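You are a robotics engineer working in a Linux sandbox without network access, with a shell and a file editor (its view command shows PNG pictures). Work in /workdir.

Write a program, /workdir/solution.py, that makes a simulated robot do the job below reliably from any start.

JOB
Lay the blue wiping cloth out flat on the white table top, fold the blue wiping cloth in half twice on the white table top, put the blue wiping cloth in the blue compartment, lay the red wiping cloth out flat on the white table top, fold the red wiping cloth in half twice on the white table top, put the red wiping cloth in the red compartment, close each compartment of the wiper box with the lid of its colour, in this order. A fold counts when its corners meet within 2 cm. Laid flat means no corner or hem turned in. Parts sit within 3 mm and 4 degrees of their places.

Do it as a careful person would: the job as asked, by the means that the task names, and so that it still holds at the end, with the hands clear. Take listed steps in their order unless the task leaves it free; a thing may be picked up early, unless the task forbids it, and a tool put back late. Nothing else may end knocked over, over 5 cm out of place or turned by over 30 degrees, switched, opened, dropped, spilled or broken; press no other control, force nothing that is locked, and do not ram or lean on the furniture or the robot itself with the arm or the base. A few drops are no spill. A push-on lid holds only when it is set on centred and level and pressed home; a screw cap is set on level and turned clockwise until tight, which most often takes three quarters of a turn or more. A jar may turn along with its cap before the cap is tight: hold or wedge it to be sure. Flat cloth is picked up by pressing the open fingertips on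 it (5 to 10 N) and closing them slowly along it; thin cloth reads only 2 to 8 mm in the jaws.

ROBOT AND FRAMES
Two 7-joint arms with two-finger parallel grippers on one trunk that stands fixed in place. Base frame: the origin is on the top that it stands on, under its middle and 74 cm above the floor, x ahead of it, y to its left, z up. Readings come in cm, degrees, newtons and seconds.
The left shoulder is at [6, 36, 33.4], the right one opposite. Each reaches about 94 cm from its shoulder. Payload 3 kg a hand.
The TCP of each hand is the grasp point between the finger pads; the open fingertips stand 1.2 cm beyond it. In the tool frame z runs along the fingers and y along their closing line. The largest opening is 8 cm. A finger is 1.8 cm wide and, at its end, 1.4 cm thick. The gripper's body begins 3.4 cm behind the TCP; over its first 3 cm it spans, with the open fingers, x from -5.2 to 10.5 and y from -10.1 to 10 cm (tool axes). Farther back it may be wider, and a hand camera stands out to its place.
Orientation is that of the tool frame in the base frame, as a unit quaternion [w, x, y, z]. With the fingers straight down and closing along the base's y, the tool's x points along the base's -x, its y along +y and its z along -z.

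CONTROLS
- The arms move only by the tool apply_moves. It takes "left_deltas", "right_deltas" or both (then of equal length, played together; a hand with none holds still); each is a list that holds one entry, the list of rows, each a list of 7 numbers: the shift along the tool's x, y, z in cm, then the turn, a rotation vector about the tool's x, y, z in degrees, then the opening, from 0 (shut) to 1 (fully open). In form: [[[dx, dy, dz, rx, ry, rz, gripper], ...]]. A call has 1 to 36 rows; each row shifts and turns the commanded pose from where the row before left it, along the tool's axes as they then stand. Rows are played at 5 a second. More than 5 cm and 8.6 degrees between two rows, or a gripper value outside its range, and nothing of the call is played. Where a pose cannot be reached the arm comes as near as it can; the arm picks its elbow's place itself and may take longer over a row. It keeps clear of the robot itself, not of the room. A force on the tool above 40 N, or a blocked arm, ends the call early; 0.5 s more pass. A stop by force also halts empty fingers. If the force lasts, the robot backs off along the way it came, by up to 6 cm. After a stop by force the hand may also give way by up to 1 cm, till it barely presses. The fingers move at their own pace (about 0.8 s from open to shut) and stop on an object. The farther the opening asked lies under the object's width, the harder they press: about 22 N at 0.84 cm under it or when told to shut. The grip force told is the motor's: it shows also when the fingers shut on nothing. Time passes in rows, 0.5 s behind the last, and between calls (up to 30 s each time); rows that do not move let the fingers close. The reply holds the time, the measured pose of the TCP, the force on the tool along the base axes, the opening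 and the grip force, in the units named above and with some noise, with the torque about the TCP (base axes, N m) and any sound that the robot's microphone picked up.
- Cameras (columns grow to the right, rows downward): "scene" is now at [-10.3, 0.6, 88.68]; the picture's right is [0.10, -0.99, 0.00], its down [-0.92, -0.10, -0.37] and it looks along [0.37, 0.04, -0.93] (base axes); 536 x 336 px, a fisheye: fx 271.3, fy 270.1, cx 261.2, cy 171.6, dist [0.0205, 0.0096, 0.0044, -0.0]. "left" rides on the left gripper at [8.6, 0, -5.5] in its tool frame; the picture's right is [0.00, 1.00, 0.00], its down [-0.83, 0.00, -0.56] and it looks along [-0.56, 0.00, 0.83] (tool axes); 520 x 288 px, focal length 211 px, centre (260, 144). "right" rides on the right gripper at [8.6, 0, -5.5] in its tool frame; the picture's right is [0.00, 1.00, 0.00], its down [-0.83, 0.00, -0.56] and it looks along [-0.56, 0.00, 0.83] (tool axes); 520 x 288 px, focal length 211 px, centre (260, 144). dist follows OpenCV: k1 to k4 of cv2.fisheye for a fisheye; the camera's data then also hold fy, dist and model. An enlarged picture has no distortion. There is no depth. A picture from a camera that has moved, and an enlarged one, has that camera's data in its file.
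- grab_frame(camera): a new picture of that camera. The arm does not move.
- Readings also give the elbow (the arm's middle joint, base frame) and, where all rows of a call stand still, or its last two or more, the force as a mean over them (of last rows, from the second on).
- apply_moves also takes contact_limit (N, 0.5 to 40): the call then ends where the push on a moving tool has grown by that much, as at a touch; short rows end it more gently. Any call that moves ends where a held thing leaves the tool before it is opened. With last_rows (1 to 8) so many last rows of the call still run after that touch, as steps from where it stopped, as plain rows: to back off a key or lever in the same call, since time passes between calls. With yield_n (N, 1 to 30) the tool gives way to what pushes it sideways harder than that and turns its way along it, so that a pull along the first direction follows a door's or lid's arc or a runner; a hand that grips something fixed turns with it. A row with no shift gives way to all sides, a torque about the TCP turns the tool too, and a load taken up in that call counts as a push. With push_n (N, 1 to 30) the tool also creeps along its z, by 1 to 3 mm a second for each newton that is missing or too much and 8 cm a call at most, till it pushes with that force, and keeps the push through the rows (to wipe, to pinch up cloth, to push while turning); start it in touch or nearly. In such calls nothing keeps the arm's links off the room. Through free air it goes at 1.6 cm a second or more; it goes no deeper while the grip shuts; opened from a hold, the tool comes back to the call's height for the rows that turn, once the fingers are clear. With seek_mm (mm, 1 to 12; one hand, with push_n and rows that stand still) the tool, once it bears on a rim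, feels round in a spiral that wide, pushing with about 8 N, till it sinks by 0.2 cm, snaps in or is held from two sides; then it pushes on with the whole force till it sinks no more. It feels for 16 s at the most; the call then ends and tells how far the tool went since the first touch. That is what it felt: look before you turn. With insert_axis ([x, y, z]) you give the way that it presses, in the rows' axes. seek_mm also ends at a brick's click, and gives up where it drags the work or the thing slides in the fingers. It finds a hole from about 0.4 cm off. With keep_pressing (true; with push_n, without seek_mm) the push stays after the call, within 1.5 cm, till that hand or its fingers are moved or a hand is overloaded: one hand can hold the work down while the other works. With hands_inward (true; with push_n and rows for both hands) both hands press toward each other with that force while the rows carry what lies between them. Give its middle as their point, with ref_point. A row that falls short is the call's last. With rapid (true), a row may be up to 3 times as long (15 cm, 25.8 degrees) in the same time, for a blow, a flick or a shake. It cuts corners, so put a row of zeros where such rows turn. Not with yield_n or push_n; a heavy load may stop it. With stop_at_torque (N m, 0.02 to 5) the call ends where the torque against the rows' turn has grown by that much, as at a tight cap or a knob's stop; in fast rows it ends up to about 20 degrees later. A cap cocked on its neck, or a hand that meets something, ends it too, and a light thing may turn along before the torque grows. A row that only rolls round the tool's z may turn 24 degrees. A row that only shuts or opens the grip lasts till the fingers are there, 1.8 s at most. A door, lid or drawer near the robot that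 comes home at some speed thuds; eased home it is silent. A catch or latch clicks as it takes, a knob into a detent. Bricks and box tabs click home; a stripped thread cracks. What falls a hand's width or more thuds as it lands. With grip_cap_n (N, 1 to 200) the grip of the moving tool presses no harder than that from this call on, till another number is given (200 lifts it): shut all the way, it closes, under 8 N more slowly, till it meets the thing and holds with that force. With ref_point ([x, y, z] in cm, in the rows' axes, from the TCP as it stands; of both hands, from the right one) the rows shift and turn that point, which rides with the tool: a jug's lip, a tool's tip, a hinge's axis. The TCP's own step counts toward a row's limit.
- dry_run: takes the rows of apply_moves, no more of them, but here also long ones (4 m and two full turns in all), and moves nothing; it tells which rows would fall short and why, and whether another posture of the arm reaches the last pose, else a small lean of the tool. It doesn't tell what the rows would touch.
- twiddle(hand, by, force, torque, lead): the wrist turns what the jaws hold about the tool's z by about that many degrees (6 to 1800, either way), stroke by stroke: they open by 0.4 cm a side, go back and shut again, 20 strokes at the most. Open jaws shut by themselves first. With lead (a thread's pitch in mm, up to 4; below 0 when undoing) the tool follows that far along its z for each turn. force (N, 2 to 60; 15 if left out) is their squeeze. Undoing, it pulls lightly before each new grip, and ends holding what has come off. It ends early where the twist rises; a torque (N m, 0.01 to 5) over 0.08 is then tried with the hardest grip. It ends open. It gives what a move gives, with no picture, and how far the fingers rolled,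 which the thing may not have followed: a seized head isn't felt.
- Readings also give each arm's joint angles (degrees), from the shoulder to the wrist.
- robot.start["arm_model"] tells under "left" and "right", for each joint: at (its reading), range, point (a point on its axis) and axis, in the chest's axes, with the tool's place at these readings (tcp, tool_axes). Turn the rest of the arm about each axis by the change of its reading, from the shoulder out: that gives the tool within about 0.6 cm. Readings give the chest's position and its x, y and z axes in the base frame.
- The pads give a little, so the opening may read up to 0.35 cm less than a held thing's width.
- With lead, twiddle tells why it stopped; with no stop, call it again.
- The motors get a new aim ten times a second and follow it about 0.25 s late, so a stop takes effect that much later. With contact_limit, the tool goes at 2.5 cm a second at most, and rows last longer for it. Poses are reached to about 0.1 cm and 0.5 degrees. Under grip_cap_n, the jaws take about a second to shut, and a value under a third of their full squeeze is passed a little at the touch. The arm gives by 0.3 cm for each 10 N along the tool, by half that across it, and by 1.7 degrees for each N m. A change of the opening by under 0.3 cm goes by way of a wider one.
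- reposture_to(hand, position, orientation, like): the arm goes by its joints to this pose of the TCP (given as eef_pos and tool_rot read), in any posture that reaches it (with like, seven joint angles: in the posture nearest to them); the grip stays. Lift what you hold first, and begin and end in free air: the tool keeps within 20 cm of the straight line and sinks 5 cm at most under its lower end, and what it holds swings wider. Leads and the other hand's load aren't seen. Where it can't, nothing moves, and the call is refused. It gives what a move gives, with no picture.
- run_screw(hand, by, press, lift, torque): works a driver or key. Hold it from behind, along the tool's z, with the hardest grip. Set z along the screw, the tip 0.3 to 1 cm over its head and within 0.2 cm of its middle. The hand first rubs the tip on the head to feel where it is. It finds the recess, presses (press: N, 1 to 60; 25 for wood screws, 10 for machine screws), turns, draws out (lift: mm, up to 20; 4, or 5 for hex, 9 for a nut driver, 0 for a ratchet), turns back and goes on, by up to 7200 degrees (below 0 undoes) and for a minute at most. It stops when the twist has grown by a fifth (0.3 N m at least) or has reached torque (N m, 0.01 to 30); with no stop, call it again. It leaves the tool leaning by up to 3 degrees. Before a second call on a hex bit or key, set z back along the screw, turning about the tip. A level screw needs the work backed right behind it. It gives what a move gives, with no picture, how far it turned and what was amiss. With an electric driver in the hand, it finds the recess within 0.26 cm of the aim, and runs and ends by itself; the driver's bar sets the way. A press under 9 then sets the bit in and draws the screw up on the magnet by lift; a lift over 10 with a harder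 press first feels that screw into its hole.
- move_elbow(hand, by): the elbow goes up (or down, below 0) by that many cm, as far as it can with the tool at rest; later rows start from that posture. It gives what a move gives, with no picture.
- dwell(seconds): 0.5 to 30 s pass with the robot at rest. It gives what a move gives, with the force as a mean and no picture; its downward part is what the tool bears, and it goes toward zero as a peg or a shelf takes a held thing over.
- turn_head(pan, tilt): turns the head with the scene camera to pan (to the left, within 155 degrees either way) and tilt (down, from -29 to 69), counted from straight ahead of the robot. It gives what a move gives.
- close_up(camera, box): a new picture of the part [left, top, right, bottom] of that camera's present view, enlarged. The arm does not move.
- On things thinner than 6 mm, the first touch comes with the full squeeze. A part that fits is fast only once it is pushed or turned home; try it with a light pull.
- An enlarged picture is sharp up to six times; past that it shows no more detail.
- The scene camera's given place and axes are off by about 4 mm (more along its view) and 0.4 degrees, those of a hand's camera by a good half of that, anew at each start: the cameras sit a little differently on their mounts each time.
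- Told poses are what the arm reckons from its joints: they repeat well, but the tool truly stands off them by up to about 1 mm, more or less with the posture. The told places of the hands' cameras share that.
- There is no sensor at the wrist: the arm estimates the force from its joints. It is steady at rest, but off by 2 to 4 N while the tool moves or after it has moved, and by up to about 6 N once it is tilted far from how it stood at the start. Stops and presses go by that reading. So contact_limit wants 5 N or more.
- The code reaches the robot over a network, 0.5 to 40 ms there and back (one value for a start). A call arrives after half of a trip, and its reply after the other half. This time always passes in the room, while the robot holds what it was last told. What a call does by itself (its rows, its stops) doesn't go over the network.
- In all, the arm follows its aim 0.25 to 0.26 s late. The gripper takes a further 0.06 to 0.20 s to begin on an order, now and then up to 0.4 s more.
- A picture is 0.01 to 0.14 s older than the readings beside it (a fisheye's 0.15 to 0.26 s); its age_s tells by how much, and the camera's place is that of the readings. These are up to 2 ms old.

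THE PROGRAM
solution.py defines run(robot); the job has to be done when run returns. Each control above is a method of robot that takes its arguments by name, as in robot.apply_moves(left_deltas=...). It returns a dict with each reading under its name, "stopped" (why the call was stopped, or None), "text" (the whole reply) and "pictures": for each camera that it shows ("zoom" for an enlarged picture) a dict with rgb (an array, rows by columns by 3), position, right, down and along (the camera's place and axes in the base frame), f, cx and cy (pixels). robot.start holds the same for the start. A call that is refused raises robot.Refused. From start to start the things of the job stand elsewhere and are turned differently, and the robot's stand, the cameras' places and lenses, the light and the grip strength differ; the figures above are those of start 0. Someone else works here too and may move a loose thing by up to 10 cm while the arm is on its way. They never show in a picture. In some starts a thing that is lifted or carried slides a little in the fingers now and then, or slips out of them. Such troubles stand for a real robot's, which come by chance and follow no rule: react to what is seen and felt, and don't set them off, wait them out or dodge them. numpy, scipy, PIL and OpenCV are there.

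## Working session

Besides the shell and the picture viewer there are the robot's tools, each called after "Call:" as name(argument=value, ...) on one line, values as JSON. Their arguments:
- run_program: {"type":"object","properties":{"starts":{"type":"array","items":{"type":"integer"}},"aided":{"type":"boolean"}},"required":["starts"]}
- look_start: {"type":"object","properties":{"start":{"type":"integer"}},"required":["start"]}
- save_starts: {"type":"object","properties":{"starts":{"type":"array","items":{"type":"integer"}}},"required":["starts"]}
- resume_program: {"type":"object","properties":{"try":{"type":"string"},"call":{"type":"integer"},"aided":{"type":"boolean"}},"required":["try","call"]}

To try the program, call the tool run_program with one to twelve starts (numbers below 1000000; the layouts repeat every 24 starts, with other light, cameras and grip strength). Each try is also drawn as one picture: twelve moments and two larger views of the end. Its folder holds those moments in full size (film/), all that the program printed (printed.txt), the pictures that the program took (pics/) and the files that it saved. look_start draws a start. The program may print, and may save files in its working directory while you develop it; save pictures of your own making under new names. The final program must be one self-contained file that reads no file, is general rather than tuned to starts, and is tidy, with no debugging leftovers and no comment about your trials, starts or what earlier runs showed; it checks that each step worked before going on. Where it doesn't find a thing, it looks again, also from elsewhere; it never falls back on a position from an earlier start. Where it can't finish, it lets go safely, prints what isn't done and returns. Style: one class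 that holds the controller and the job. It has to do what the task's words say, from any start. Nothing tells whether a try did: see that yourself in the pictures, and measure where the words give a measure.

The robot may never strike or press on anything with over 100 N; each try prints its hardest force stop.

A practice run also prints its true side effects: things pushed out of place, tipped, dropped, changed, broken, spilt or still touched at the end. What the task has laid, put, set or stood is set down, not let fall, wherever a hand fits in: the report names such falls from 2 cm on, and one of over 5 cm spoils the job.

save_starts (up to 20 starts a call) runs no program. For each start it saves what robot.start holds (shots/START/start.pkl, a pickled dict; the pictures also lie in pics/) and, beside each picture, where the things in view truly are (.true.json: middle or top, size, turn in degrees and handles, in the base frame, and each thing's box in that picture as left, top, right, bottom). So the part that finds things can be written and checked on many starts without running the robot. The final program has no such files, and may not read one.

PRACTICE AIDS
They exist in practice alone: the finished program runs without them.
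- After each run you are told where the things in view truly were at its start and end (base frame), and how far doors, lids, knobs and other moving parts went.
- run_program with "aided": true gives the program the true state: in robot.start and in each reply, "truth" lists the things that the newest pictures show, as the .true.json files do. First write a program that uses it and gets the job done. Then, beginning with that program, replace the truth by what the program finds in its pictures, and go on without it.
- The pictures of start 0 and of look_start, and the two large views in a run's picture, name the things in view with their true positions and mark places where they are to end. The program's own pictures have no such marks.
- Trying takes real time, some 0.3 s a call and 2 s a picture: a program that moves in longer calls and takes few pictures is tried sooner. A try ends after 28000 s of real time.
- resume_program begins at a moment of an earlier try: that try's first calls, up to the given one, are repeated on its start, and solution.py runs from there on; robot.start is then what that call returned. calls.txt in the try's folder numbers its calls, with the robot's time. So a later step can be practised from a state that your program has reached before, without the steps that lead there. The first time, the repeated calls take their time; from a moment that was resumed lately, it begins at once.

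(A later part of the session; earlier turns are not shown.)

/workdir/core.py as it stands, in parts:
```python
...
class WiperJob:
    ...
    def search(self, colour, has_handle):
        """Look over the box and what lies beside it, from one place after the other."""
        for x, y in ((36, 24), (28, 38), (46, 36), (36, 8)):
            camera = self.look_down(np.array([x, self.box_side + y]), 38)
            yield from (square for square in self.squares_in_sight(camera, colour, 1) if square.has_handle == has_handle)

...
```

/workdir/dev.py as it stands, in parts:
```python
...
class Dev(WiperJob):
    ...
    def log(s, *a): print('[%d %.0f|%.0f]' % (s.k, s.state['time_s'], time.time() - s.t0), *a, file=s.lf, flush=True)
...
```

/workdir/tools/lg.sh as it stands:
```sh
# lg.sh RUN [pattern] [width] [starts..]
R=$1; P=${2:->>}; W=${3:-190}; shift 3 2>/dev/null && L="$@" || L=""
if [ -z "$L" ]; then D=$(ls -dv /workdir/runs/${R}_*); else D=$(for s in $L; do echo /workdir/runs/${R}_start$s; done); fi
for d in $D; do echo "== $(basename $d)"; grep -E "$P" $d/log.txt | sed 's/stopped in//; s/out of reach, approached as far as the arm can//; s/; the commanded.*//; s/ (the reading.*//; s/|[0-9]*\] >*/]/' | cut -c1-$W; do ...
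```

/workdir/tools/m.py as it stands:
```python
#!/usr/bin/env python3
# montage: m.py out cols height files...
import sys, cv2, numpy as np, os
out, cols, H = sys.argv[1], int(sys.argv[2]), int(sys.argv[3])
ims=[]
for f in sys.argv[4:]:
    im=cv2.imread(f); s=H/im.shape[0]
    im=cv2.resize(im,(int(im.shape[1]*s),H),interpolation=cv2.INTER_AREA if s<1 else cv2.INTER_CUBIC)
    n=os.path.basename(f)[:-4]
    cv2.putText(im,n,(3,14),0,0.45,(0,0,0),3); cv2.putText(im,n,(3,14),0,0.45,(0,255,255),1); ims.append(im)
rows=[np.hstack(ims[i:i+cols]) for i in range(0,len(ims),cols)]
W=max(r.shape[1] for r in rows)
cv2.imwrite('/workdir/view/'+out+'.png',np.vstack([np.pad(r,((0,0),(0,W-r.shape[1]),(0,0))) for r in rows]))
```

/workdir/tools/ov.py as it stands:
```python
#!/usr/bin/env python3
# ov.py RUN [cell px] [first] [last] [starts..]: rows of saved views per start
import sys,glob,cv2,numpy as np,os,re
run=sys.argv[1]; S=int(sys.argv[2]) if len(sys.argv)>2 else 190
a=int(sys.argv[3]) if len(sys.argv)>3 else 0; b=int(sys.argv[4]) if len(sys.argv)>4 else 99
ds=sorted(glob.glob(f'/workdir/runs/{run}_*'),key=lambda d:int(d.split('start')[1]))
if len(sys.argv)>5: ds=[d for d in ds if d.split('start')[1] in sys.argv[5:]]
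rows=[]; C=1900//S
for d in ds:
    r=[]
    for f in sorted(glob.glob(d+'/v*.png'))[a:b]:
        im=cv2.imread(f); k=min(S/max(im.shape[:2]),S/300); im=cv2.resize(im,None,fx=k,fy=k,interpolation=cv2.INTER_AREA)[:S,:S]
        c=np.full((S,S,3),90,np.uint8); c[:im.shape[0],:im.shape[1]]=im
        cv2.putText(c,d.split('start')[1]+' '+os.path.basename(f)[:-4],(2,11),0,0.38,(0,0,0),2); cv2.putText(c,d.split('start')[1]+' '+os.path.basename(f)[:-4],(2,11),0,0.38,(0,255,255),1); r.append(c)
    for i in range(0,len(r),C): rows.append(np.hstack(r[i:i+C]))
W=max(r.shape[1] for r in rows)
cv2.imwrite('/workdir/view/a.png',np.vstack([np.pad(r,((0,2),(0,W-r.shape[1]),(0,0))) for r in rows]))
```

Call:
run_program(starts=[0,1,2,3,4,5,7,9,12,14,18,21], aided=true)

```text
start 0: the program ran to its end; ended at 642 s after 315 calls; force stops 2, the hardest at 40 N; side effects: none; picture: runs/040_start0/film.png
truly, at the start (base frame, cm): blue wiping cloth middle [46.9, -17.3, 1.9], its own corners [[46.6, -18.5, 0.1], [41.3, -10.6, 3.7], [46.6, -20.6, 1.6], [55.2, -24.3, 0.1]], 28% lying open; white table top top [19.5, 11.0, 0.0], turned 90.0 degrees; blue compartment top [48.3, 39.0, 0.4], turned 90.0 degrees; red wiping cloth middle [22.7, -24.1, 1.6], its own corners [[20.0, -35.4, 0.1], [25.0, -26.3, 0.1], [32.9, -14.7, 0.9], [12.3, -24.8, 0.1]], 31% lying open; red compartment top [28.7, 39.0, 0.4], turned 90.0 degrees; blue lid middle [23.8, 61.9, 1.8], turned -89.0 degrees; red lid middle [47.1, 64.1, 1.8], turned 87.0 degrees; wiper box middle [38.5, 39.0, 2.5], turned 90.0 degrees
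truly, at the end (base frame, cm): blue wiping cloth middle [48.8, 38.0, 0.9], its own corners [[53.2, 29.9, 4.1], [55.7, 31.1, 0.8], [56.3, 32.2, 0.5], [53.8, 32.1, 1.3]], 27% lying open; white table top top [19.5, 11.0, 0.0], turned 90.0 degrees; blue compartment top [48.3, 39.0, 0.4], turned 90.0 degrees; red wiping cloth middle [41.3, 0.8, 0.3], its own corners [[35.5, 15.8, 0.2], [56.3, -4.7, 0.6], [56.3, -5.0, 0.6], [35.8, 16.0, 0.1]], 52% lying open; red compartment top [28.7, 39.0, 0.4], turned 90.0 degrees; blue lid middle [23.8, 61.9, 1.8], turned -89.0 degrees; red lid middle [47.1, 64.1, 1.8], turned 87.0 degrees; wiper box middle [38.5, 39.0, 2.5], turned 90.0 degrees

start 1: the program ran to its end; ended at 642 s after 288 calls; force stops 1, the hardest at 40 N; side effects: none; picture: runs/040_start1/film.png
truly, at the start (base frame, cm): blue wiping cloth middle [51.4, -15.1, 1.9], its own corners [[49.2, -16.6, 0.1], [44.0, -8.7, 3.9], [46.9, -15.3, 5.4], [61.7, -17.9, 0.1]], 24% lying open; white table top top [19.5, 11.0, 0.0], turned 90.0 degrees; blue compartment top [48.3, 39.0, 0.4], turned 90.0 degrees; red wiping cloth middle [23.0, -21.0, 1.5], its own corners [[28.2, -31.5, 0.1], [26.8, -21.5, 0.1], [27.2, -8.1, 0.1], [13.8, -19.2, 0.1]], 33% lying open; red compartment top [28.7, 39.0, 0.4], turned 90.0 degrees; blue lid middle [25.6, 62.5, 1.8], turned 88.0 degrees; red lid middle [50.6, 64.0, 1.8], turned 90.0 degrees; wiper box middle [38.5, 39.0, 2.5], turned 90.0 degrees
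truly, at the end (base frame, cm): blue wiping cloth middle [40.1, -5.4, 0.2], its own corners [[54.8, -20.2, 0.1], [54.6, 9.1, 0.1], [25.7, 9.2, 0.8], [27.7, -17.6, 1.8]], 98% lying open; white table top top [19.5, 11.0, 0.0], turned 90.0 degrees; blue compartment top [48.3, 39.0, 0.4], turned 90.0 degrees; red wiping cloth middle [47.3, -44.2, 2.0], its own corners [[52.6, -49.1, 0.2], [54.2, -40.8, 0.9], [54.8, -46.2, 3.6], [46.1, -43.6, 0.1]], 22% lying open; red compartment top [28.7, 39.0, 0.4], turned 90.0 degrees; blue lid middle [25.6, 62.5, 1.8], turned 88.0 degrees; red lid middle [50.6, 64.0, 1.8], turned 90.0 degrees; wiper box middle [38.5, 39.0, 2.5], turned 90.0 degrees

start 2: the program ran to its end; ended at 643 s after 315 calls; force stops 0; side effects: none; picture: runs/040_start2/film.png
truly, at the start (base frame, cm): blue wiping cloth middle [49.1, -14.5, 1.8], its own corners [[47.6, -16.9, 0.1], [41.6, -11.1, 3.1], [47.3, -19.9, 2.8], [58.6, -18.5, 0.1]], 23% lying open; white table top top [19.5, 11.0, 0.0], turned 90.0 degrees; blue compartment top [48.3, 39.0, 0.4], turned 90.0 degrees; red wiping cloth middle [25.4, -19.7, 1.7], its own corners [[23.8, -28.5, 0.1], [27.9, -21.3, 0.1], [33.6, -8.3, 0.1], [16.9, -22.9, 0.1]], 29% lying open; red compartment top [28.7, 39.0, 0.4], turned 90.0 degrees; blue lid middle [22.4, 62.9, 1.8], turned -64.0 degrees; red lid middle [49.1, 63.2, 1.8], turned 92.0 degrees
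truly, at the end (base frame, cm): blue wiping cloth middle [42.6, -1.6, 0.2], its own corners [[57.2, 12.7, 0.1], [28.2, 12.1, 1.7], [27.9, -15.7, 0.7], [56.9, -16.1, 0.1]], 98% lying open; white table top top [19.5, 11.0, 0.0], turned 90.0 degrees; blue compartment top [48.3, 39.0, 0.4], turned 90.0 degrees; red compartment top [28.7, 39.0, 0.4], turned 90.0 degrees; blue lid middle [22.4, 62.9, 1.8], turned -64.0 degrees; red lid middle [49.1, 63.2, 1.8], turned 92.0 degrees; wiper box middle [38.5, 39.0, 2.5], turned 90.0 degrees

start 3: the program ran to its end; ended at 641 s after 300 calls; force stops 0; side effects: none; picture: runs/040_start3/film.png
truly, at the start (base frame, cm): blue wiping cloth middle [48.5, -15.3, 1.8], its own corners [[47.1, -16.9, 0.1], [41.3, -9.3, 3.0], [44.9, -18.1, 5.2], [58.4, -21.1, 0.1]], 25% lying open; white table top top [19.5, 11.0, 0.0], turned 90.0 degrees; blue compartment top [48.3, 39.0, 0.4], turned 90.0 degrees; red wiping cloth middle [22.5, -16.7, 1.5], its own corners [[23.2, -27.4, 0.1], [26.2, -18.1, 0.1], [31.3, -6.5, 0.1], [14.7, -11.4, 0.1]], 32% lying open; red compartment top [28.7, 39.0, 0.4], turned 90.0 degrees; blue lid middle [14.7, 65.6, 1.8], turned 129.0 degrees; red lid middle [48.7, 61.6, 1.8], turned 94.0 degrees
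truly, at the end (base frame, cm): blue wiping cloth middle [43.3, -4.4, 0.2], its own corners [[27.9, -17.9, 0.2], [29.3, 10.5, 0.1], [58.8, 9.4, 0.8], [55.3, -17.8, 2.2]], 96% lying open; white table top top [19.5, 11.0, 0.0], turned 90.0 degrees; red wiping cloth middle [47.6, -47.1, 2.2], its own corners [[45.8, -52.2, 0.1], [52.6, -44.9, 0.1], [56.3, -51.2, 0.5], [48.3, -45.9, 0.2]], 19% lying open; red compartment top [28.7, 39.0, 0.4], turned 90.0 degrees; blue lid middle [14.7, 65.6, 1.8], turned 129.0 degrees; red lid middle [48.7, 61.6, 1.8], turned 94.0 degrees; wiper box middle [38.5, 39.0, 2.5], turned 90.0 degrees

start 4: the program ran to its end; ended at 648 s after 307 calls; force stops 0; side effects: wiper blue is still touched; picture: runs/040_start4/film.png
truly, at the start (base frame, cm): blue wiping cloth middle [47.4, -18.1, 1.9], its own corners [[46.9, -18.7, 0.1], [42.6, -7.7, 0.1], [44.3, -19.0, 5.0], [56.2, -20.0, 0.1]], 26% lying open; white table top top [19.5, 11.0, 0.0], turned 90.0 degrees; blue compartment top [48.3, 39.0, 0.4], turned 90.0 degrees; red wiping cloth middle [23.4, -16.2, 1.4], its own corners [[23.9, -26.2, 0.1], [26.6, -17.5, 0.1], [29.5, -3.4, 0.1], [12.9, -19.6, 0.1]], 32% lying open; red compartment top [28.7, 39.0, 0.4], turned 90.0 degrees; blue lid middle [15.4, 62.7, 1.8], turned 20.0 degrees; red lid middle [43.3, 73.7, 1.8], turned -37.0 degrees
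truly, at the end (base frame, cm): blue wiping cloth middle [44.0, 2.2, 0.4], its own corners [[60.5, -6.6, 1.2], [33.3, -0.7, 0.3], [27.6, 13.4, 0.1], [54.7, 16.9, 0.1]], 76% lying open; white table top top [19.5, 11.0, 0.0], turned 90.0 degrees; blue compartment top [48.3, 39.0, 0.4], turned 90.0 degrees; red wiping cloth middle [46.0, -45.7, 2.2], its own corners [[42.8, -49.5, 0.1], [49.2, -41.9, 0.1], [55.9, -48.7, 0.1], [41.7, -43.3, 0.1]], 18% lying open; red compartment top [28.7, 39.0, 0.4], turned 90.0 degrees; blue lid middle [15.4, 62.7, 1.8], turned 20.0 degrees; wiper box middle [38.5, 39.0, 2.5], turned 90.0 degrees

start 5: the program ran to its end; ended at 641 s after 306 calls; force stops 0; side effects: wiper blue is still touched; picture: runs/040_start5/film.png
truly, at the start (base frame, cm): blue wiping cloth middle [50.5, -17.9, 1.8], its own corners [[48.8, -20.2, 0.1], [44.2, -11.9, 3.0], [48.5, -23.0, 1.6], [57.5, -23.9, 0.1]], 25% lying open; white table top top [19.5, 11.0, 0.0], turned 90.0 degrees; blue compartment top [48.3, 39.0, 0.4], turned 90.0 degrees; red wiping cloth middle [19.1, -20.8, 1.6], its own corners [[22.1, -32.5, 0.4], [21.9, -22.6, 0.1], [26.1, -8.3, 0.1], [9.3, -20.6, 0.1]], 32% lying open; red compartment top [28.7, 39.0, 0.4], turned 90.0 degrees; blue lid middle [17.1, 61.6, 1.8], turned 88.0 degrees; red lid middle [49.9, 61.5, 1.8], turned -95.0 degrees
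truly, at the end (base frame, cm): blue wiping cloth middle [46.3, 22.4, 28.7], its own corners [[45.5, 24.5, 9.7], [43.9, 29.0, 26.6], [48.2, 12.8, 38.4], [42.9, 20.6, 23.2]], 9% lying open; white table top top [19.5, 11.0, 0.0], turned 90.0 degrees; blue compartment top [48.3, 39.0, 0.4], turned 90.0 degrees; red wiping cloth middle [46.8, -43.7, 2.4], its own corners [[53.1, -48.6, 0.2], [48.8, -38.3, 0.1], [53.7, -49.5, 4.6], [46.1, -44.2, 0.5]], 17% lying open; red compartment top [28.7, 39.0, 0.4], turned 90.0 degrees; blue lid middle [17.1, 61.6, 1.8], turned 88.0 degrees; red lid middle [49.9, 61.5, 1.8], turned -95.0 degrees; wiper box middle [38.5, 39.0, 2.5], turned 90.0 degrees

start 7: the program ran to its end; ended at 645 s after 310 calls; force stops 1, the hardest at 40 N; side effects: wiper blue is still touched; picture: runs/040_start7/film.png
truly, at the start (base frame, cm): blue wiping cloth middle [48.4, -18.8, 1.7], its own corners [[48.5, -18.3, 0.1], [43.3, -11.8, 2.5], [46.1, -21.9, 3.9], [55.1, -26.7, 0.1]], 23% lying open; white table top top [19.5, 11.0, 0.0], turned 90.0 degrees; blue compartment top [48.3, 39.0, 0.4], turned 90.0 degrees; red wiping cloth middle [25.3, -14.1, 1.6], its own corners [[24.2, -23.5, 0.1], [27.6, -15.6, 0.1], [33.2, -4.1, 1.4], [15.5, -16.0, 0.3]], 24% lying open; red compartment top [28.7, 39.0, 0.4], turned 90.0 degrees; blue lid middle [17.5, 63.5, 1.8], turned -13.0 degrees; red lid middle [49.3, 62.2, 1.8], turned 87.0 degrees
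truly, at the end (base frame, cm): blue wiping cloth middle [43.3, -23.2, 1.0], its own corners [[42.8, -11.8, 1.4], [40.4, -11.5, 0.2], [54.4, -22.7, 0.1], [46.1, -18.6, 0.5]], 23% lying open; white table top top [19.5, 11.0, 0.0], turned 90.0 degrees; blue compartment top [48.3, 39.0, 0.4], turned 90.0 degrees; red wiping cloth middle [47.3, -45.1, 2.0], its own corners [[44.8, -49.2, 0.1], [41.3, -44.9, 0.3], [51.5, -50.0, 0.1], [43.3, -44.0, 0.3]], 19% lying open; red compartment top [28.7, 39.0, 0.4], turned 90.0 degrees; red lid middle [49.3, 62.2, 1.8], turned 87.0 degrees; wiper box middle [38.5, 39.0, 2.5], turned 90.0 degrees

start 9: the program ran to its end; ended at 641 s after 289 calls; force stops 3, the hardest at 40 N; side effects: none; picture: runs/040_start9/film.png
truly, at the start (base frame, cm): blue wiping cloth middle [50.2, -26.1, 1.7], its own corners [[49.1, -26.0, 0.1], [43.7, -20.5, 2.9], [46.5, -29.9, 2.8], [58.8, -31.2, 0.1]], 26% lying open; white table top top [19.5, 11.0, 0.0], turned 90.0 degrees; blue compartment top [48.3, 39.0, 0.4], turned 90.0 degrees; red wiping cloth middle [21.7, -18.7, 1.4], its own corners [[21.9, -28.8, 0.1], [24.4, -20.3, 0.1], [27.8, -5.5, 0.1], [11.5, -22.4, 0.1]], 33% lying open; red compartment top [28.7, 39.0, 0.4], turned 90.0 degrees; blue lid middle [18.3, 61.2, 1.8], turned 174.0 degrees; red lid middle [42.7, 61.8, 1.8], turned 80.0 degrees
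truly, at the end (base frame, cm): blue wiping cloth middle [42.6, -2.8, 0.2], its own corners [[28.0, -17.4, 1.0], [57.4, -17.2, 0.4], [56.9, 12.1, 0.6], [28.3, 10.8, 2.1]], 99% lying open; white table top top [19.5, 11.0, 0.0], turned 90.0 degrees; blue compartment top [48.3, 39.0, 0.4], turned 90.0 degrees; red wiping cloth middle [46.6, -44.8, 2.4], its own corners [[48.6, -47.9, 0.1], [46.8, -38.1, 0.1], [55.4, -44.9, 0.1], [40.8, -45.3, 0.1]], 18% lying open; red compartment top [28.7, 39.0, 0.4], turned 90.0 degrees; red lid middle [42.7, 61.8, 1.8], turned 80.0 degrees; wiper box middle [38.5, 39.0, 2.5], turned 90.0 degrees

start 12: the program ran to its end; ended at 649 s after 305 calls; force stops 0; side effects: wiper blue is still touched; picture: runs/040_start12/film.png
truly, at the start (base frame, cm): blue wiping cloth middle [49.9, -23.0, 2.0], its own corners [[48.0, -23.5, 0.1], [48.6, -11.1, 0.1], [47.5, -26.8, 3.6], [58.3, -29.4, 0.1]], 25% lying open; white table top top [19.5, 11.0, 0.0], turned 90.0 degrees; blue compartment top [48.3, 39.0, 0.4], turned 90.0 degrees; red wiping cloth middle [21.9, -19.0, 1.4], its own corners [[25.6, -29.7, 0.1], [24.2, -20.0, 0.1], [24.7, -5.1, 0.1], [11.4, -25.3, 0.1]], 34% lying open; red compartment top [28.7, 39.0, 0.4], turned 90.0 degrees; blue lid middle [17.4, 62.9, 1.8], turned 95.0 degrees; red lid middle [45.8, 62.6, 1.8], turned -177.0 degrees
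truly, at the end (base frame, cm): blue wiping cloth middle [38.7, -9.2, 0.2], its own corners [[25.4, -23.7, 1.6], [24.1, 4.7, 0.1], [53.2, 4.4, 0.3], [52.7, -21.9, 0.1]], 94% lying open; white table top top [19.5, 11.0, 0.0], turned 90.0 degrees; blue compartment top [48.3, 39.0, 0.4], turned 90.0 degrees; red wiping cloth middle [49.0, -46.6, 2.0], its own corners [[55.8, -56.4, -0.4], [51.0, -44.3, 0.1], [58.4, -47.9, 0.6], [38.9, -47.9, 0.4]], 24% lying open; red compartment top [28.7, 39.0, 0.4], turned 90.0 degrees; blue lid middle [17.4, 62.9, 1.8], turned 95.0 degrees; red lid middle [45.8, 62.6, 1.8], turned -177.0 degrees; wiper box middle [38.5, 39.0, 2.5], turned 90.0 degrees

start 14: the program ran to its end; ended at 643 s after 299 calls; force stops 0; side effects: wiper blue is still touched; picture: runs/040_start14/film.png
truly, at the start (base frame, cm): blue wiping cloth middle [50.4, -18.5, 2.0], its own corners [[49.4, -19.1, 0.1], [43.7, -11.5, 4.1], [47.4, -22.1, 4.9], [60.1, -23.0, 0.1]], 24% lying open; white table top top [19.5, 11.0, 0.0], turned 90.0 degrees; blue compartment top [48.3, 39.0, 0.4], turned 90.0 degrees; red wiping cloth middle [25.6, -22.5, 1.6], its own corners [[23.4, -32.6, 0.1], [27.4, -24.4, 0.1], [35.1, -12.6, 0.4], [16.7, -25.0, 0.1]], 27% lying open; red compartment top [28.7, 39.0, 0.4], turned 90.0 degrees; blue lid middle [22.4, 63.8, 1.8], turned 88.0 degrees; red lid middle [49.8, 63.8, 1.8], turned 89.0 degrees; wiper box middle [38.5, 39.0, 2.5], turned 90.0 degrees
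truly, at the end (base frame, cm): blue wiping cloth middle [48.0, -20.7, 1.4], its own corners [[45.8, -2.6, 1.0], [45.4, -14.6, 0.5], [46.9, -23.0, 5.2], [42.9, -19.2, 0.1]], 29% lying open; white table top top [19.5, 11.0, 0.0], turned 90.0 degrees; blue compartment top [48.3, 39.0, 0.4], turned 90.0 degrees; red wiping cloth middle [48.0, -45.0, 2.0], its own corners [[43.7, -46.4, 0.1], [42.3, -39.5, 0.7], [56.0, -39.9, 0.1], [41.9, -44.9, 0.8]], 19% lying open; red compartment top [28.7, 39.0, 0.4], turned 90.0 degrees; red lid middle [49.8, 63.8, 1.8], turned 89.0 degrees

start 18: the program ran to its end; ended at 642 s after 297 calls; force stops 1, the hardest at 40 N; side effects: wiper red is still touched; picture: runs/040_start18/film.png
truly, at the start (base frame, cm): blue wiping cloth middle [50.0, -21.9, 1.8], its own corners [[48.2, -23.4, 0.1], [42.3, -17.9, 3.0], [46.3, -26.2, 4.1], [59.8, -25.7, 0.1]], 23% lying open; white table top top [19.5, 6.0, 0.0], turned 90.0 degrees; blue compartment top [48.3, 34.0, 0.4], turned 90.0 degrees; red wiping cloth middle [27.4, -21.9, 1.5], its own corners [[26.3, -31.5, 0.1], [30.1, -24.1, 0.1], [35.2, -10.4, 0.1], [16.8, -22.9, 0.3]], 31% lying open; red compartment top [28.7, 34.0, 0.4], turned 90.0 degrees; blue lid middle [21.3, 57.2, 1.8], turned 71.0 degrees; red lid middle [48.8, 57.0, 1.8], turned 89.0 degrees; folded blue t-shirt middle [37.5, 104.2, 2.9], turned 91.0 degrees
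truly, at the end (base frame, cm): blue wiping cloth middle [47.9, 35.0, 0.9], its own corners [[54.4, 27.6, 0.7], [53.8, 26.7, 1.0], [53.0, 26.6, 1.3], [53.7, 27.8, 1.7]], 27% lying open; white table top top [19.5, 6.0, 0.0], turned 90.0 degrees; blue compartment top [48.3, 34.0, 0.4], turned 90.0 degrees; red wiping cloth middle [48.2, -5.3, 1.1], its own corners [[50.3, 13.3, 1.6], [40.4, -5.7, 3.4], [51.5, -24.3, 1.2], [35.4, -3.8, 0.1]], 40% lying open; red compartment top [28.7, 34.0, 0.4], turned 90.0 degrees; blue lid middle [21.3, 57.2, 1.8], turned 71.0 degrees; red lid middle [48.8, 57.0, 1.8], turned 89.0 degrees; wiper box middle [38.5, 34.0, 2.5], turned 90.0 degrees

start 21: the program ran to its end; ended at 648 s after 308 calls; force stops 0; side effects: wiper red is still touched; picture: runs/040_start21/film.png
truly, at the start (base frame, cm): blue wiping cloth middle [48.2, -20.1, 1.7], its own corners [[45.9, -23.1, 0.1], [44.4, -8.0, 0.1], [43.6, -23.4, 4.8], [56.4, -27.0, 0.1]], 28% lying open; white table top top [19.5, 11.0, 0.0], turned 90.0 degrees; blue compartment top [48.3, 39.0, 0.4], turned 90.0 degrees; red wiping cloth middle [26.5, -19.0, 1.6], its own corners [[25.1, -28.3, 0.1], [28.5, -20.7, 0.1], [35.6, -11.6, 1.8], [16.8, -21.3, 0.4]], 25% lying open; red compartment top [28.7, 39.0, 0.4], turned 90.0 degrees; blue lid middle [18.7, 60.3, 1.8], turned -177.0 degrees; red lid middle [47.9, 62.3, 1.8], turned 180.0 degrees
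truly, at the end (base frame, cm): blue wiping cloth middle [48.1, 37.0, 1.9], its own corners [[47.3, 31.0, 0.7], [47.6, 29.9, 5.9], [48.8, 30.2, 6.5], [51.3, 30.8, 3.0]], 19% lying open; white table top top [19.5, 11.0, 0.0], turned 90.0 degrees; blue compartment top [48.3, 39.0, 0.4], turned 90.0 degrees; red wiping cloth middle [48.4, -15.2, 1.3], its own corners [[43.7, -33.1, 0.5], [40.9, -9.6, 0.5], [49.7, 0.8, 1.4], [44.9, -6.2, 0.9]], 30% lying open; red compartment top [28.7, 39.0, 0.4], turned 90.0 degrees; blue lid middle [18.7, 60.3, 1.8], turned -177.0 degrees
```

```bash
cd /workdir; cat > tools/sm.py <<'EOF'
#!/usr/bin/env python3
# sm.py RUN [starts]: one compact line of events per start
import sys,glob,re
run=sys.argv[1]
for d in sorted(glob.glob(f'/workdir/runs/{run}_*'),key=lambda d:int(d.split('start')[1])):
    if len(sys.argv)>2 and d.split('start')[1] not in sys.argv[2:]: continue
    o=[]
    for l in open(d+'/log.txt'):
        if '>> see' in l:
            v=re.search(r'v(\d+) area (\d+)',l); m=re.search(r'\((\d), (\d)\) lack (\S+) exc (\S+)',l); t=re.search(r'pair (\S+) all (\S+)',l)
            if m and m[2]=='6': o.append(f'{v[1]}:F{m[3]}')
            elif m and float(m[3])<3: o.append(f"{v[1]}:{'S' if m[1]=='6' else 'P'}{m[3]}/{m[4]}"+(f"({t[1] if m[1]=='6' else t[2]})" if t else ''))
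            else: o.append(str(round(int(v[2])/8.4)))
        elif '>> pinch' in l:
            w=re.findall(r' w(\S+)',l); k='H' if len(w)==2 else l.split()[5]
            o.append((k if 'True' in l else k+'x')+('['+','.join(x.lstrip('0') for x in w)+']' if o and o[-1].startswith('fold2') else ''))
        elif '>> fold' in l: o.append('_'.join(l.split()[3:]))
        elif '>> stroke' in l: o.append('st')
        elif '>> fetch' in l: o.append('FETCH')
        elif '>> inbox' in l: t=re.search(r'all (\S+)',l); o.append('BOX'+l.split()[4][0]+(f'({t[1]})' if t else ''))
        elif 'STOP' in l: o.append('!'+('force' if 'force' in l else 'left' if 'left the' in l else 'block' if 'block' in l else 'touch')+l.split()[0][1:])
        elif '>> !' in l: o.append('!'+('reach' if 'reach' in l else 'snd')+l.split()[0][1:])
        elif 'REFUSED' in l: o.append('!REF')
        elif '>> ev' in l: o.append('_'.join(l.split()[4:]))
    print(d.split('start')[1]+':',' '.join(o))
EOF
python3 tools/sm.py 040; python3 tools/ov.py 040 135 0 99 1 2 3 9
```

```text
0: 25 r 28 l 59 r 59 H 05:F1.3 st 06:F1.4 H 07:F1.7 st 08:F1.5 H 09:F0.8 fold1 H 10:S1.0/0.5(0.5) fold2_5.6 H[1.05,.43] 11:P1.2/1.6(5.2) l BOXT(5.3) 16 r 22 31 r 34 l 17:P1.0/8.4(32.7) r 30 l 38 r 37 l 44 H 83 !force267 Hx 23:F6.5 !force285 H !reach292 24:F1.6 st 25:F1.0 fold1 H
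1: 22 r 22 l 37 r 37 r 23 l 32 r 22 l 37 r 22 l 39 r 21 l 45 rx r 19 l 33 !left176 r 27 l 37 r 18 l 53 H !reach226 86 !force241 H !reach245 38 !left259 H !reach265 21:S1.9/1.9(5.0) H 22:F2.5 st
2: 21 r 21 r 35 l 35 r 22 l 36 r 22 l 38 r 31 l 44 H !reach135 11:F1.6 st 12:F1.4 H 13:F1.7 st 14:F1.2 H 15:F1.7 st 16:F1.0 fold1 H 17:S0.9/0.3(1.2) fold2_5.2 H[.25,.43] 24 r 22 l 34 rx r 25 l 60 H 23:F1.9 st
3: 24 r 34 l 54 r 54 H !reach61 74 H !reach77 06:F0.9 fold1 H 07:S1.0/0.6(0.4) fold2_5.6 H[.33,.39] 08:P0.9/0.8(2.1) l BOXF(1.6) FETCH l 20 r 28 l 39 r 29 l 46 !left201 H !reach207 15:F2.8 H !reach223 16:F1.5 st 17:F1.0 fold1 H 18:S0.8/0.5(2.1) fold2_4.8 H[.15,.24] 19:P2.7/4.2(15.0) r 38 l 21:F15.5 H
4: 25 r 29 l 38 r 38 r 17 l 28 r 18 l 31 r 22 l 38 H 11:F1.6 st 12:F1.5 H 13:F1.5 st 14:F1.3 !left201 H 15:F1.0 fold1 H !reach221 16:S0.8/0.3(0.5) fold2_4.8 H[.29,.23] 17:P1.3/2.3(6.7) r 34 l 36 r 33 l 47 H !reach296 79
5: 23 rx r 22 l 47 r 47 r 37 l 44 r 31 l 53 r 22 !reach116 l 58 r 32 l 41 r 28 l 34 r 28 l 40 r 29 l 37 r 28 l 33 r 31 l 35 r 30 l 33 r
7: 22 r 29 l 75 r 75 H !reach59 80 !force74 H !reach81 06:F1.2 fold1 H 07:S0.7/0.4(1.4) fold2_5.2 H[.27,.38] 26 r 23 l 37 r 33 l 53 r 37 l 59 !left195 r 41 l 64 H !reach227 17:F1.4 st 18:F1.3 H 19:F1.4 st 20:F0.8 fold1 H !reach272 21:S0.7/0.5(1.3) fold2_5.6 H[.68,.34] 26 r 16 24
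9: 25 r 28 l 40 r 40 r 31 l 37 !left81 H !reach87 72 H !reach103 08:F1.3 st 09:F0.9 fold1 !force127 !force128 !force130 H 10:S1.0/0.5(2.1) !left147 !left149 Hx 11:S1.1/0.4(2.1) H !reach165 53 r 30 l 14:S2.4/6.9(16.1) H 15:F2.5 st 16:F2.3 H 17:F2.6 H 18:F1.6 st 19:F1.4 H 20:F2.2 st
12: 25 !left19 r 27 l 33 r 33 r 28 l 06:S2.2/8.4(23.2) H 07:F2.0 st 08:F1.8 H 09:F1.1 fold1 H 10:S0.8/0.4(0.6) fold2_5.2 H[.32,.86] 11:P0.8/0.7(2.4) r 31 l 26 r 39 l 73 H 16:F3.0 H !reach220 17:F1.8 st 18:F1.1 fold1 H 19:S1.4/0.5(0.8) H 20:F2.7 H 21:F1.5 st 22:F1.5
14: 22 r 30 l 69 r 69 r 42 lx l 48 Hx 52 r 36 l 48 r 37 l 41 r 37 l 42 r 35 l 38 r 37 l 36 r 36 l 37 r 21 l 30 r 23 !left278 l 23 r 21
18: 22 r 30 l 41 r 41 r 37 l 06:P1.3/5.1(29.0) r 40 l 68 r 24 lx l 36 r 40 l 45 H !reach161 13:F1.5 st 14:F1.6 H !reach189 15:F1.3 st 16:F1.1 fold1 H 17:S0.8/0.3(0.5) fold2_5.2 !force223 H 18:P0.8/0.7(2.2) l BOXT(1.8) 19 r 33 l 44 r 28 l
21: 27 r 32 l 41 r 41 H 05:F3.8 H 06:F1.5 st 07:F1.0 fold1 H 08:S1.0/0.3(2.0) fold2_5.2 H[.30,.89] 09:P0.7/0.4(2.6) l BOXT(6.0) 26 r 32 l 13:P2.6/4.6(28.3) r 16 l 25 r 16 l 22 r 24 l 42 r 27 l 44 Hx 44 rx rx r 23
```

View /workdir/view/a.png

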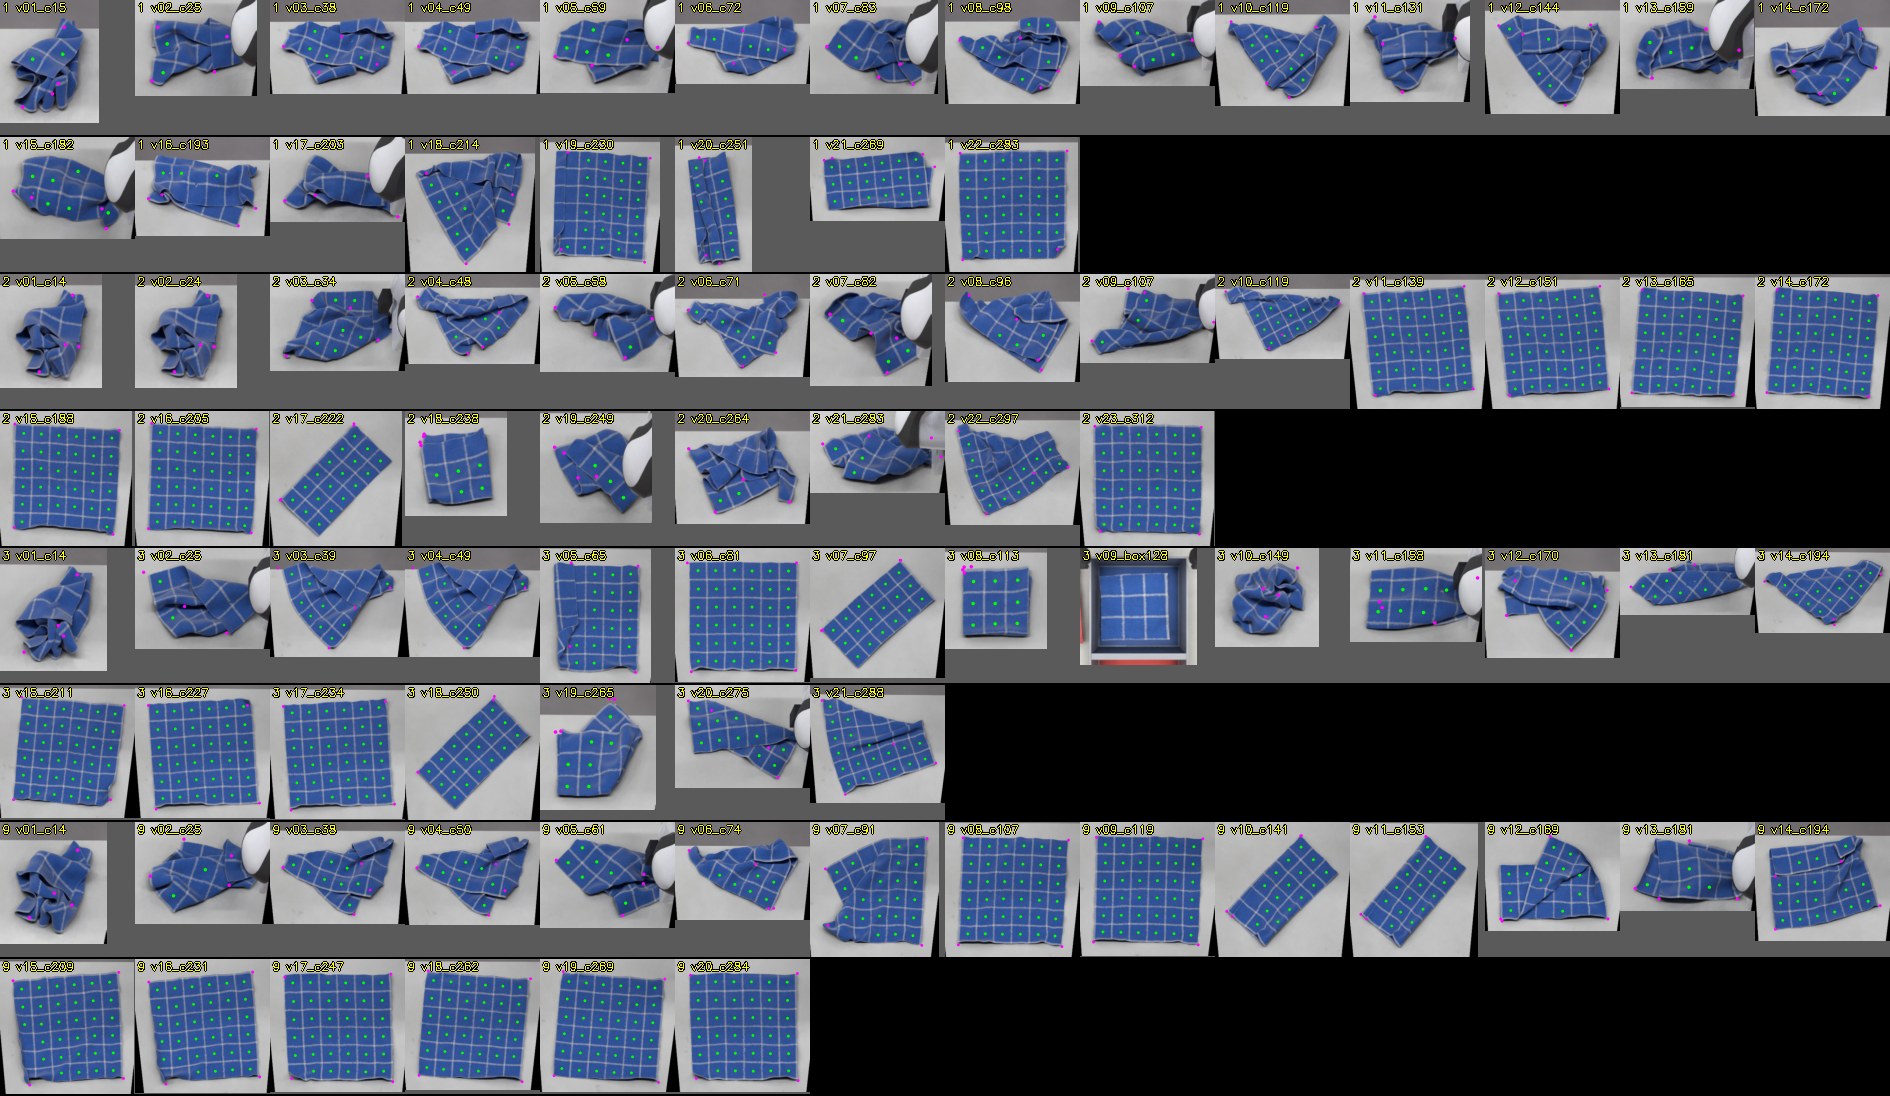

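```bash
cd /workdir && cat > tools/f2stat.py <<'EOF'
import sys,glob,re,numpy as np,json
for d in sorted(glob.glob(f'/workdir/runs/{sys.argv[1]}_*'),key=lambda d:int(d.split('start')[1])):
    on=False
    for l in open(d+'/log.txt'):
        if '>> fold2' in l: on=True; o=d.split('start')[1]+' g'+l.split()[-1]
        elif on and '> drawn' in l:
            a,b,c,e=[np.array(json.loads(x)) for x in l.split()[-4:]]; i=np.argsort(a)
            o+=' pre %s dr %s sd %s'%tuple(str(np.round(v[i],1).tolist()).replace(' ','') for v in (a,c-a,e-b))
        elif on and '> hang' in l: o+=' w'+','.join(l.split()[4:6])
        elif on and '>> see' in l:
            on=False; C=np.array(json.loads(l.split()[-1]))[i]; C[:,:2]-=C[:,:2].mean(0)
            print(o,l.split()[4],'xy %.1f'%np.linalg.norm(C[:,None,:2]-C[:,:2],axis=2).max(),str(np.round(C,1).tolist()).replace(' ',''))
EOF
python3 tools/f2stat.py 040; grep -h '>> !' runs/040_*/log.txt | sed 's/^[^!]*! //; s/row[s]* [0-9, ]*//g; s/out of reach, approached as far as the arm can//; s/short by.*//' | sort | uniq -c; bash tools/lg.sh 040 '^\[(6[0-2]|7[6-7]) ' 200 3;  python3 tools/m.py a 8 230 runs/040_start0/v1[12]* runs/040_start2/v18* runs/040_start3/v0[89]* runs/040_start4/v17* runs/040_start7/v08* runs/040_start7/v22* runs/040_start12/v11* runs/040_start18/v1[89]* runs/040_start21/v09* runs/040_start21/v10* runs/040_start2/v11* runs/040_start9/v17* runs/040_start4/v13*
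```

```text
0 g5.6 pre [-15.0,-14.7,14.3,14.6] dr [1.3,1.5,-2.9,-3.2] sd [-0.3,-0.3,0.5,0.7] w0.4,0.37 v11 xy 5.2 [[2.4,-1.4,0.1],[0.7,-0.9,0.1],[-1.1,0.9,0.2],[-2.0,1.3,0.1]]
2 g5.2 pre [-14.7,-14.3,14.7,14.9] dr [2.1,3.0,-2.4,-3.0] sd [0.1,0.4,0.7,1.1] w0.25,0.4 v18 xy 2.6 [[1.2,-0.4,0.8],[-1.3,0.3,0.3],[0.7,-0.3,0.7],[-0.6,0.5,0.1]]
3 g5.6 pre [-14.9,-14.7,14.6,15.0] dr [2.0,1.9,-2.5,-4.2] sd [0.0,0.0,-0.1,1.0] w0.33,0.39 v08 xy 2.1 [[0.4,0.4,0.5],[-0.1,0.6,0.8],[0.5,-1.2,0.1],[-0.9,0.2,0.1]]
3 g4.8 pre [-15.2,-14.3,14.6,14.6] dr [0.3,1.6,-0.9,-2.4] sd [-1.3,-0.4,0.3,1.1] w0.15,0.24 v19 xy 15.0 [[3.8,-5.4,-0.3],[-3.6,5.4,1.8],[3.6,-6.5,-0.2],[-3.7,6.6,0.1]]
4 g4.8 pre [-15.0,-14.5,14.4,14.9] dr [1.8,1.7,-1.4,-1.4] sd [0.1,0.1,-0.2,-0.2] w0.28,0.23 v17 xy 6.7 [[-2.0,2.9,0.1],[1.8,-2.5,0.8],[-1.8,1.9,0.1],[2.1,-2.4,0.2]]
7 g5.2 pre [-15.1,-14.7,14.3,14.9] dr [2.3,3.2,-1.5,-1.6] sd [0.4,0.7,-0.3,-0.2] w0.23,0.38 v08 xy 2.1 [[0.7,0.0,0.2],[-1.2,0.8,0.5],[0.5,-0.5,0.2],[-0.1,-0.3,0.1]]
7 g5.6 pre [-14.4,-14.1,14.8,15.4] dr [2.9,2.8,-1.7,-1.7] sd [0.2,0.2,-0.5,-0.5] w0.68,0.34 v22 xy 3.0 [[-1.0,0.4,1.7],[-0.8,0.1,0.4],[0.1,0.2,0.1],[1.8,-0.8,1.1]]
12 g5.2 pre [-14.6,-14.1,15.0,15.0] dr [2.0,3.0,-2.3,-2.3] sd [0.5,0.7,-0.3,-0.5] w0.32,0.83 v11 xy 2.2 [[0.7,-0.0,0.9],[-1.1,0.7,1.4],[0.7,-0.5,0.4],[-0.2,-0.1,0.4]]
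18 g5.2 pre [-14.6,-14.5,14.5,14.7] dr [2.1,3.1,-1.9,-1.9] sd [0.4,0.7,0.1,0.2] w0.25,0.8 v18 xy 2.1 [[0.4,0.0,0.7],[-0.8,1.0,1.0],[0.7,-0.6,0.5],[-0.1,-0.5,0.2]]
21 g5.2 pre [-14.7,-13.9,14.7,15.1] dr [1.9,2.5,-1.9,-2.0] sd [0.2,0.6,0.2,0.1] w0.3,0.34 v09 xy 2.1 [[0.9,0.2,0.7],[-0.9,-0.1,2.1],[1.0,-0.6,0.3],[-1.0,0.4,0.7]]
      4 left hand : (: joint 5, 6 at its end (1 is at the shoulder); 
      1 left hand : (: the arm would meet the other arm; 
      6 right hand : (: joint 4 at its end (1 is at the shoulder); 
     10 right hand : (: joint 5, 6 at its end (1 is at the shoulder); 
      1 right hand : (: the arm would meet the robot's body; 
== 040_start3
[60 118]app r [24.53,-15.48,2.14] F [0.0,0.0,-1.0] w 3.24 q [44,24,-14,174,-38,-31,-26]
[60 118]app l [24.64,-2.74,2.18] F [1.0,-2.0,2.0] w 3.21 q [46,26,10,153,-20,-12,-13]
[61 122]app r [41.37,-24.42,13.48] F [-1.0,-0.0,-0.0] w 3.63 q [16,16,-6,130,-163,-33,85]
[61 122]app l [47.42,19.44,13.25] F [1.0,-1.0,0.0] w 3.51 q [-56,15,71,150,-16,24,-60]
[61 122] ! right hand : row 9 (row 9: joint 5, 6 at its end (1 is at the shoulder); short by 3.5 cm and 1.0 degrees)
[62 127]rep r [53.03,-43.97,16.96] F [2.0,1.0,2.0] w 3.63 q [-16,4,6,142,-0,35,-99]
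[76 156]app r [24.39,-7.93,2.08] F [0.0,-0.0,1.0] w 3.24 q [6,28,29,150,-123,3,63]
[76 156]app l [24.63,10.75,1.72] F [1.0,-3.0,1.0] w 3.24 q [24,23,21,171,-3,-22,-43]
[77 162]app r [41.37,-18.97,13.0] F [1.0,2.0,-1.0] w 3.63 q [25,19,-6,127,-164,-32,95]
[77 162]app l [40.85,22.8,12.44] F [0.0,-2.0,-0.0] w 3.54 q [34,18,-24,132,-151,-33,77]
[77 162] ! right hand : row 8 (row 8: joint 5, 6 at its end (1 is at the shoulder); short by 2.1 cm and 1.0 degrees)
```

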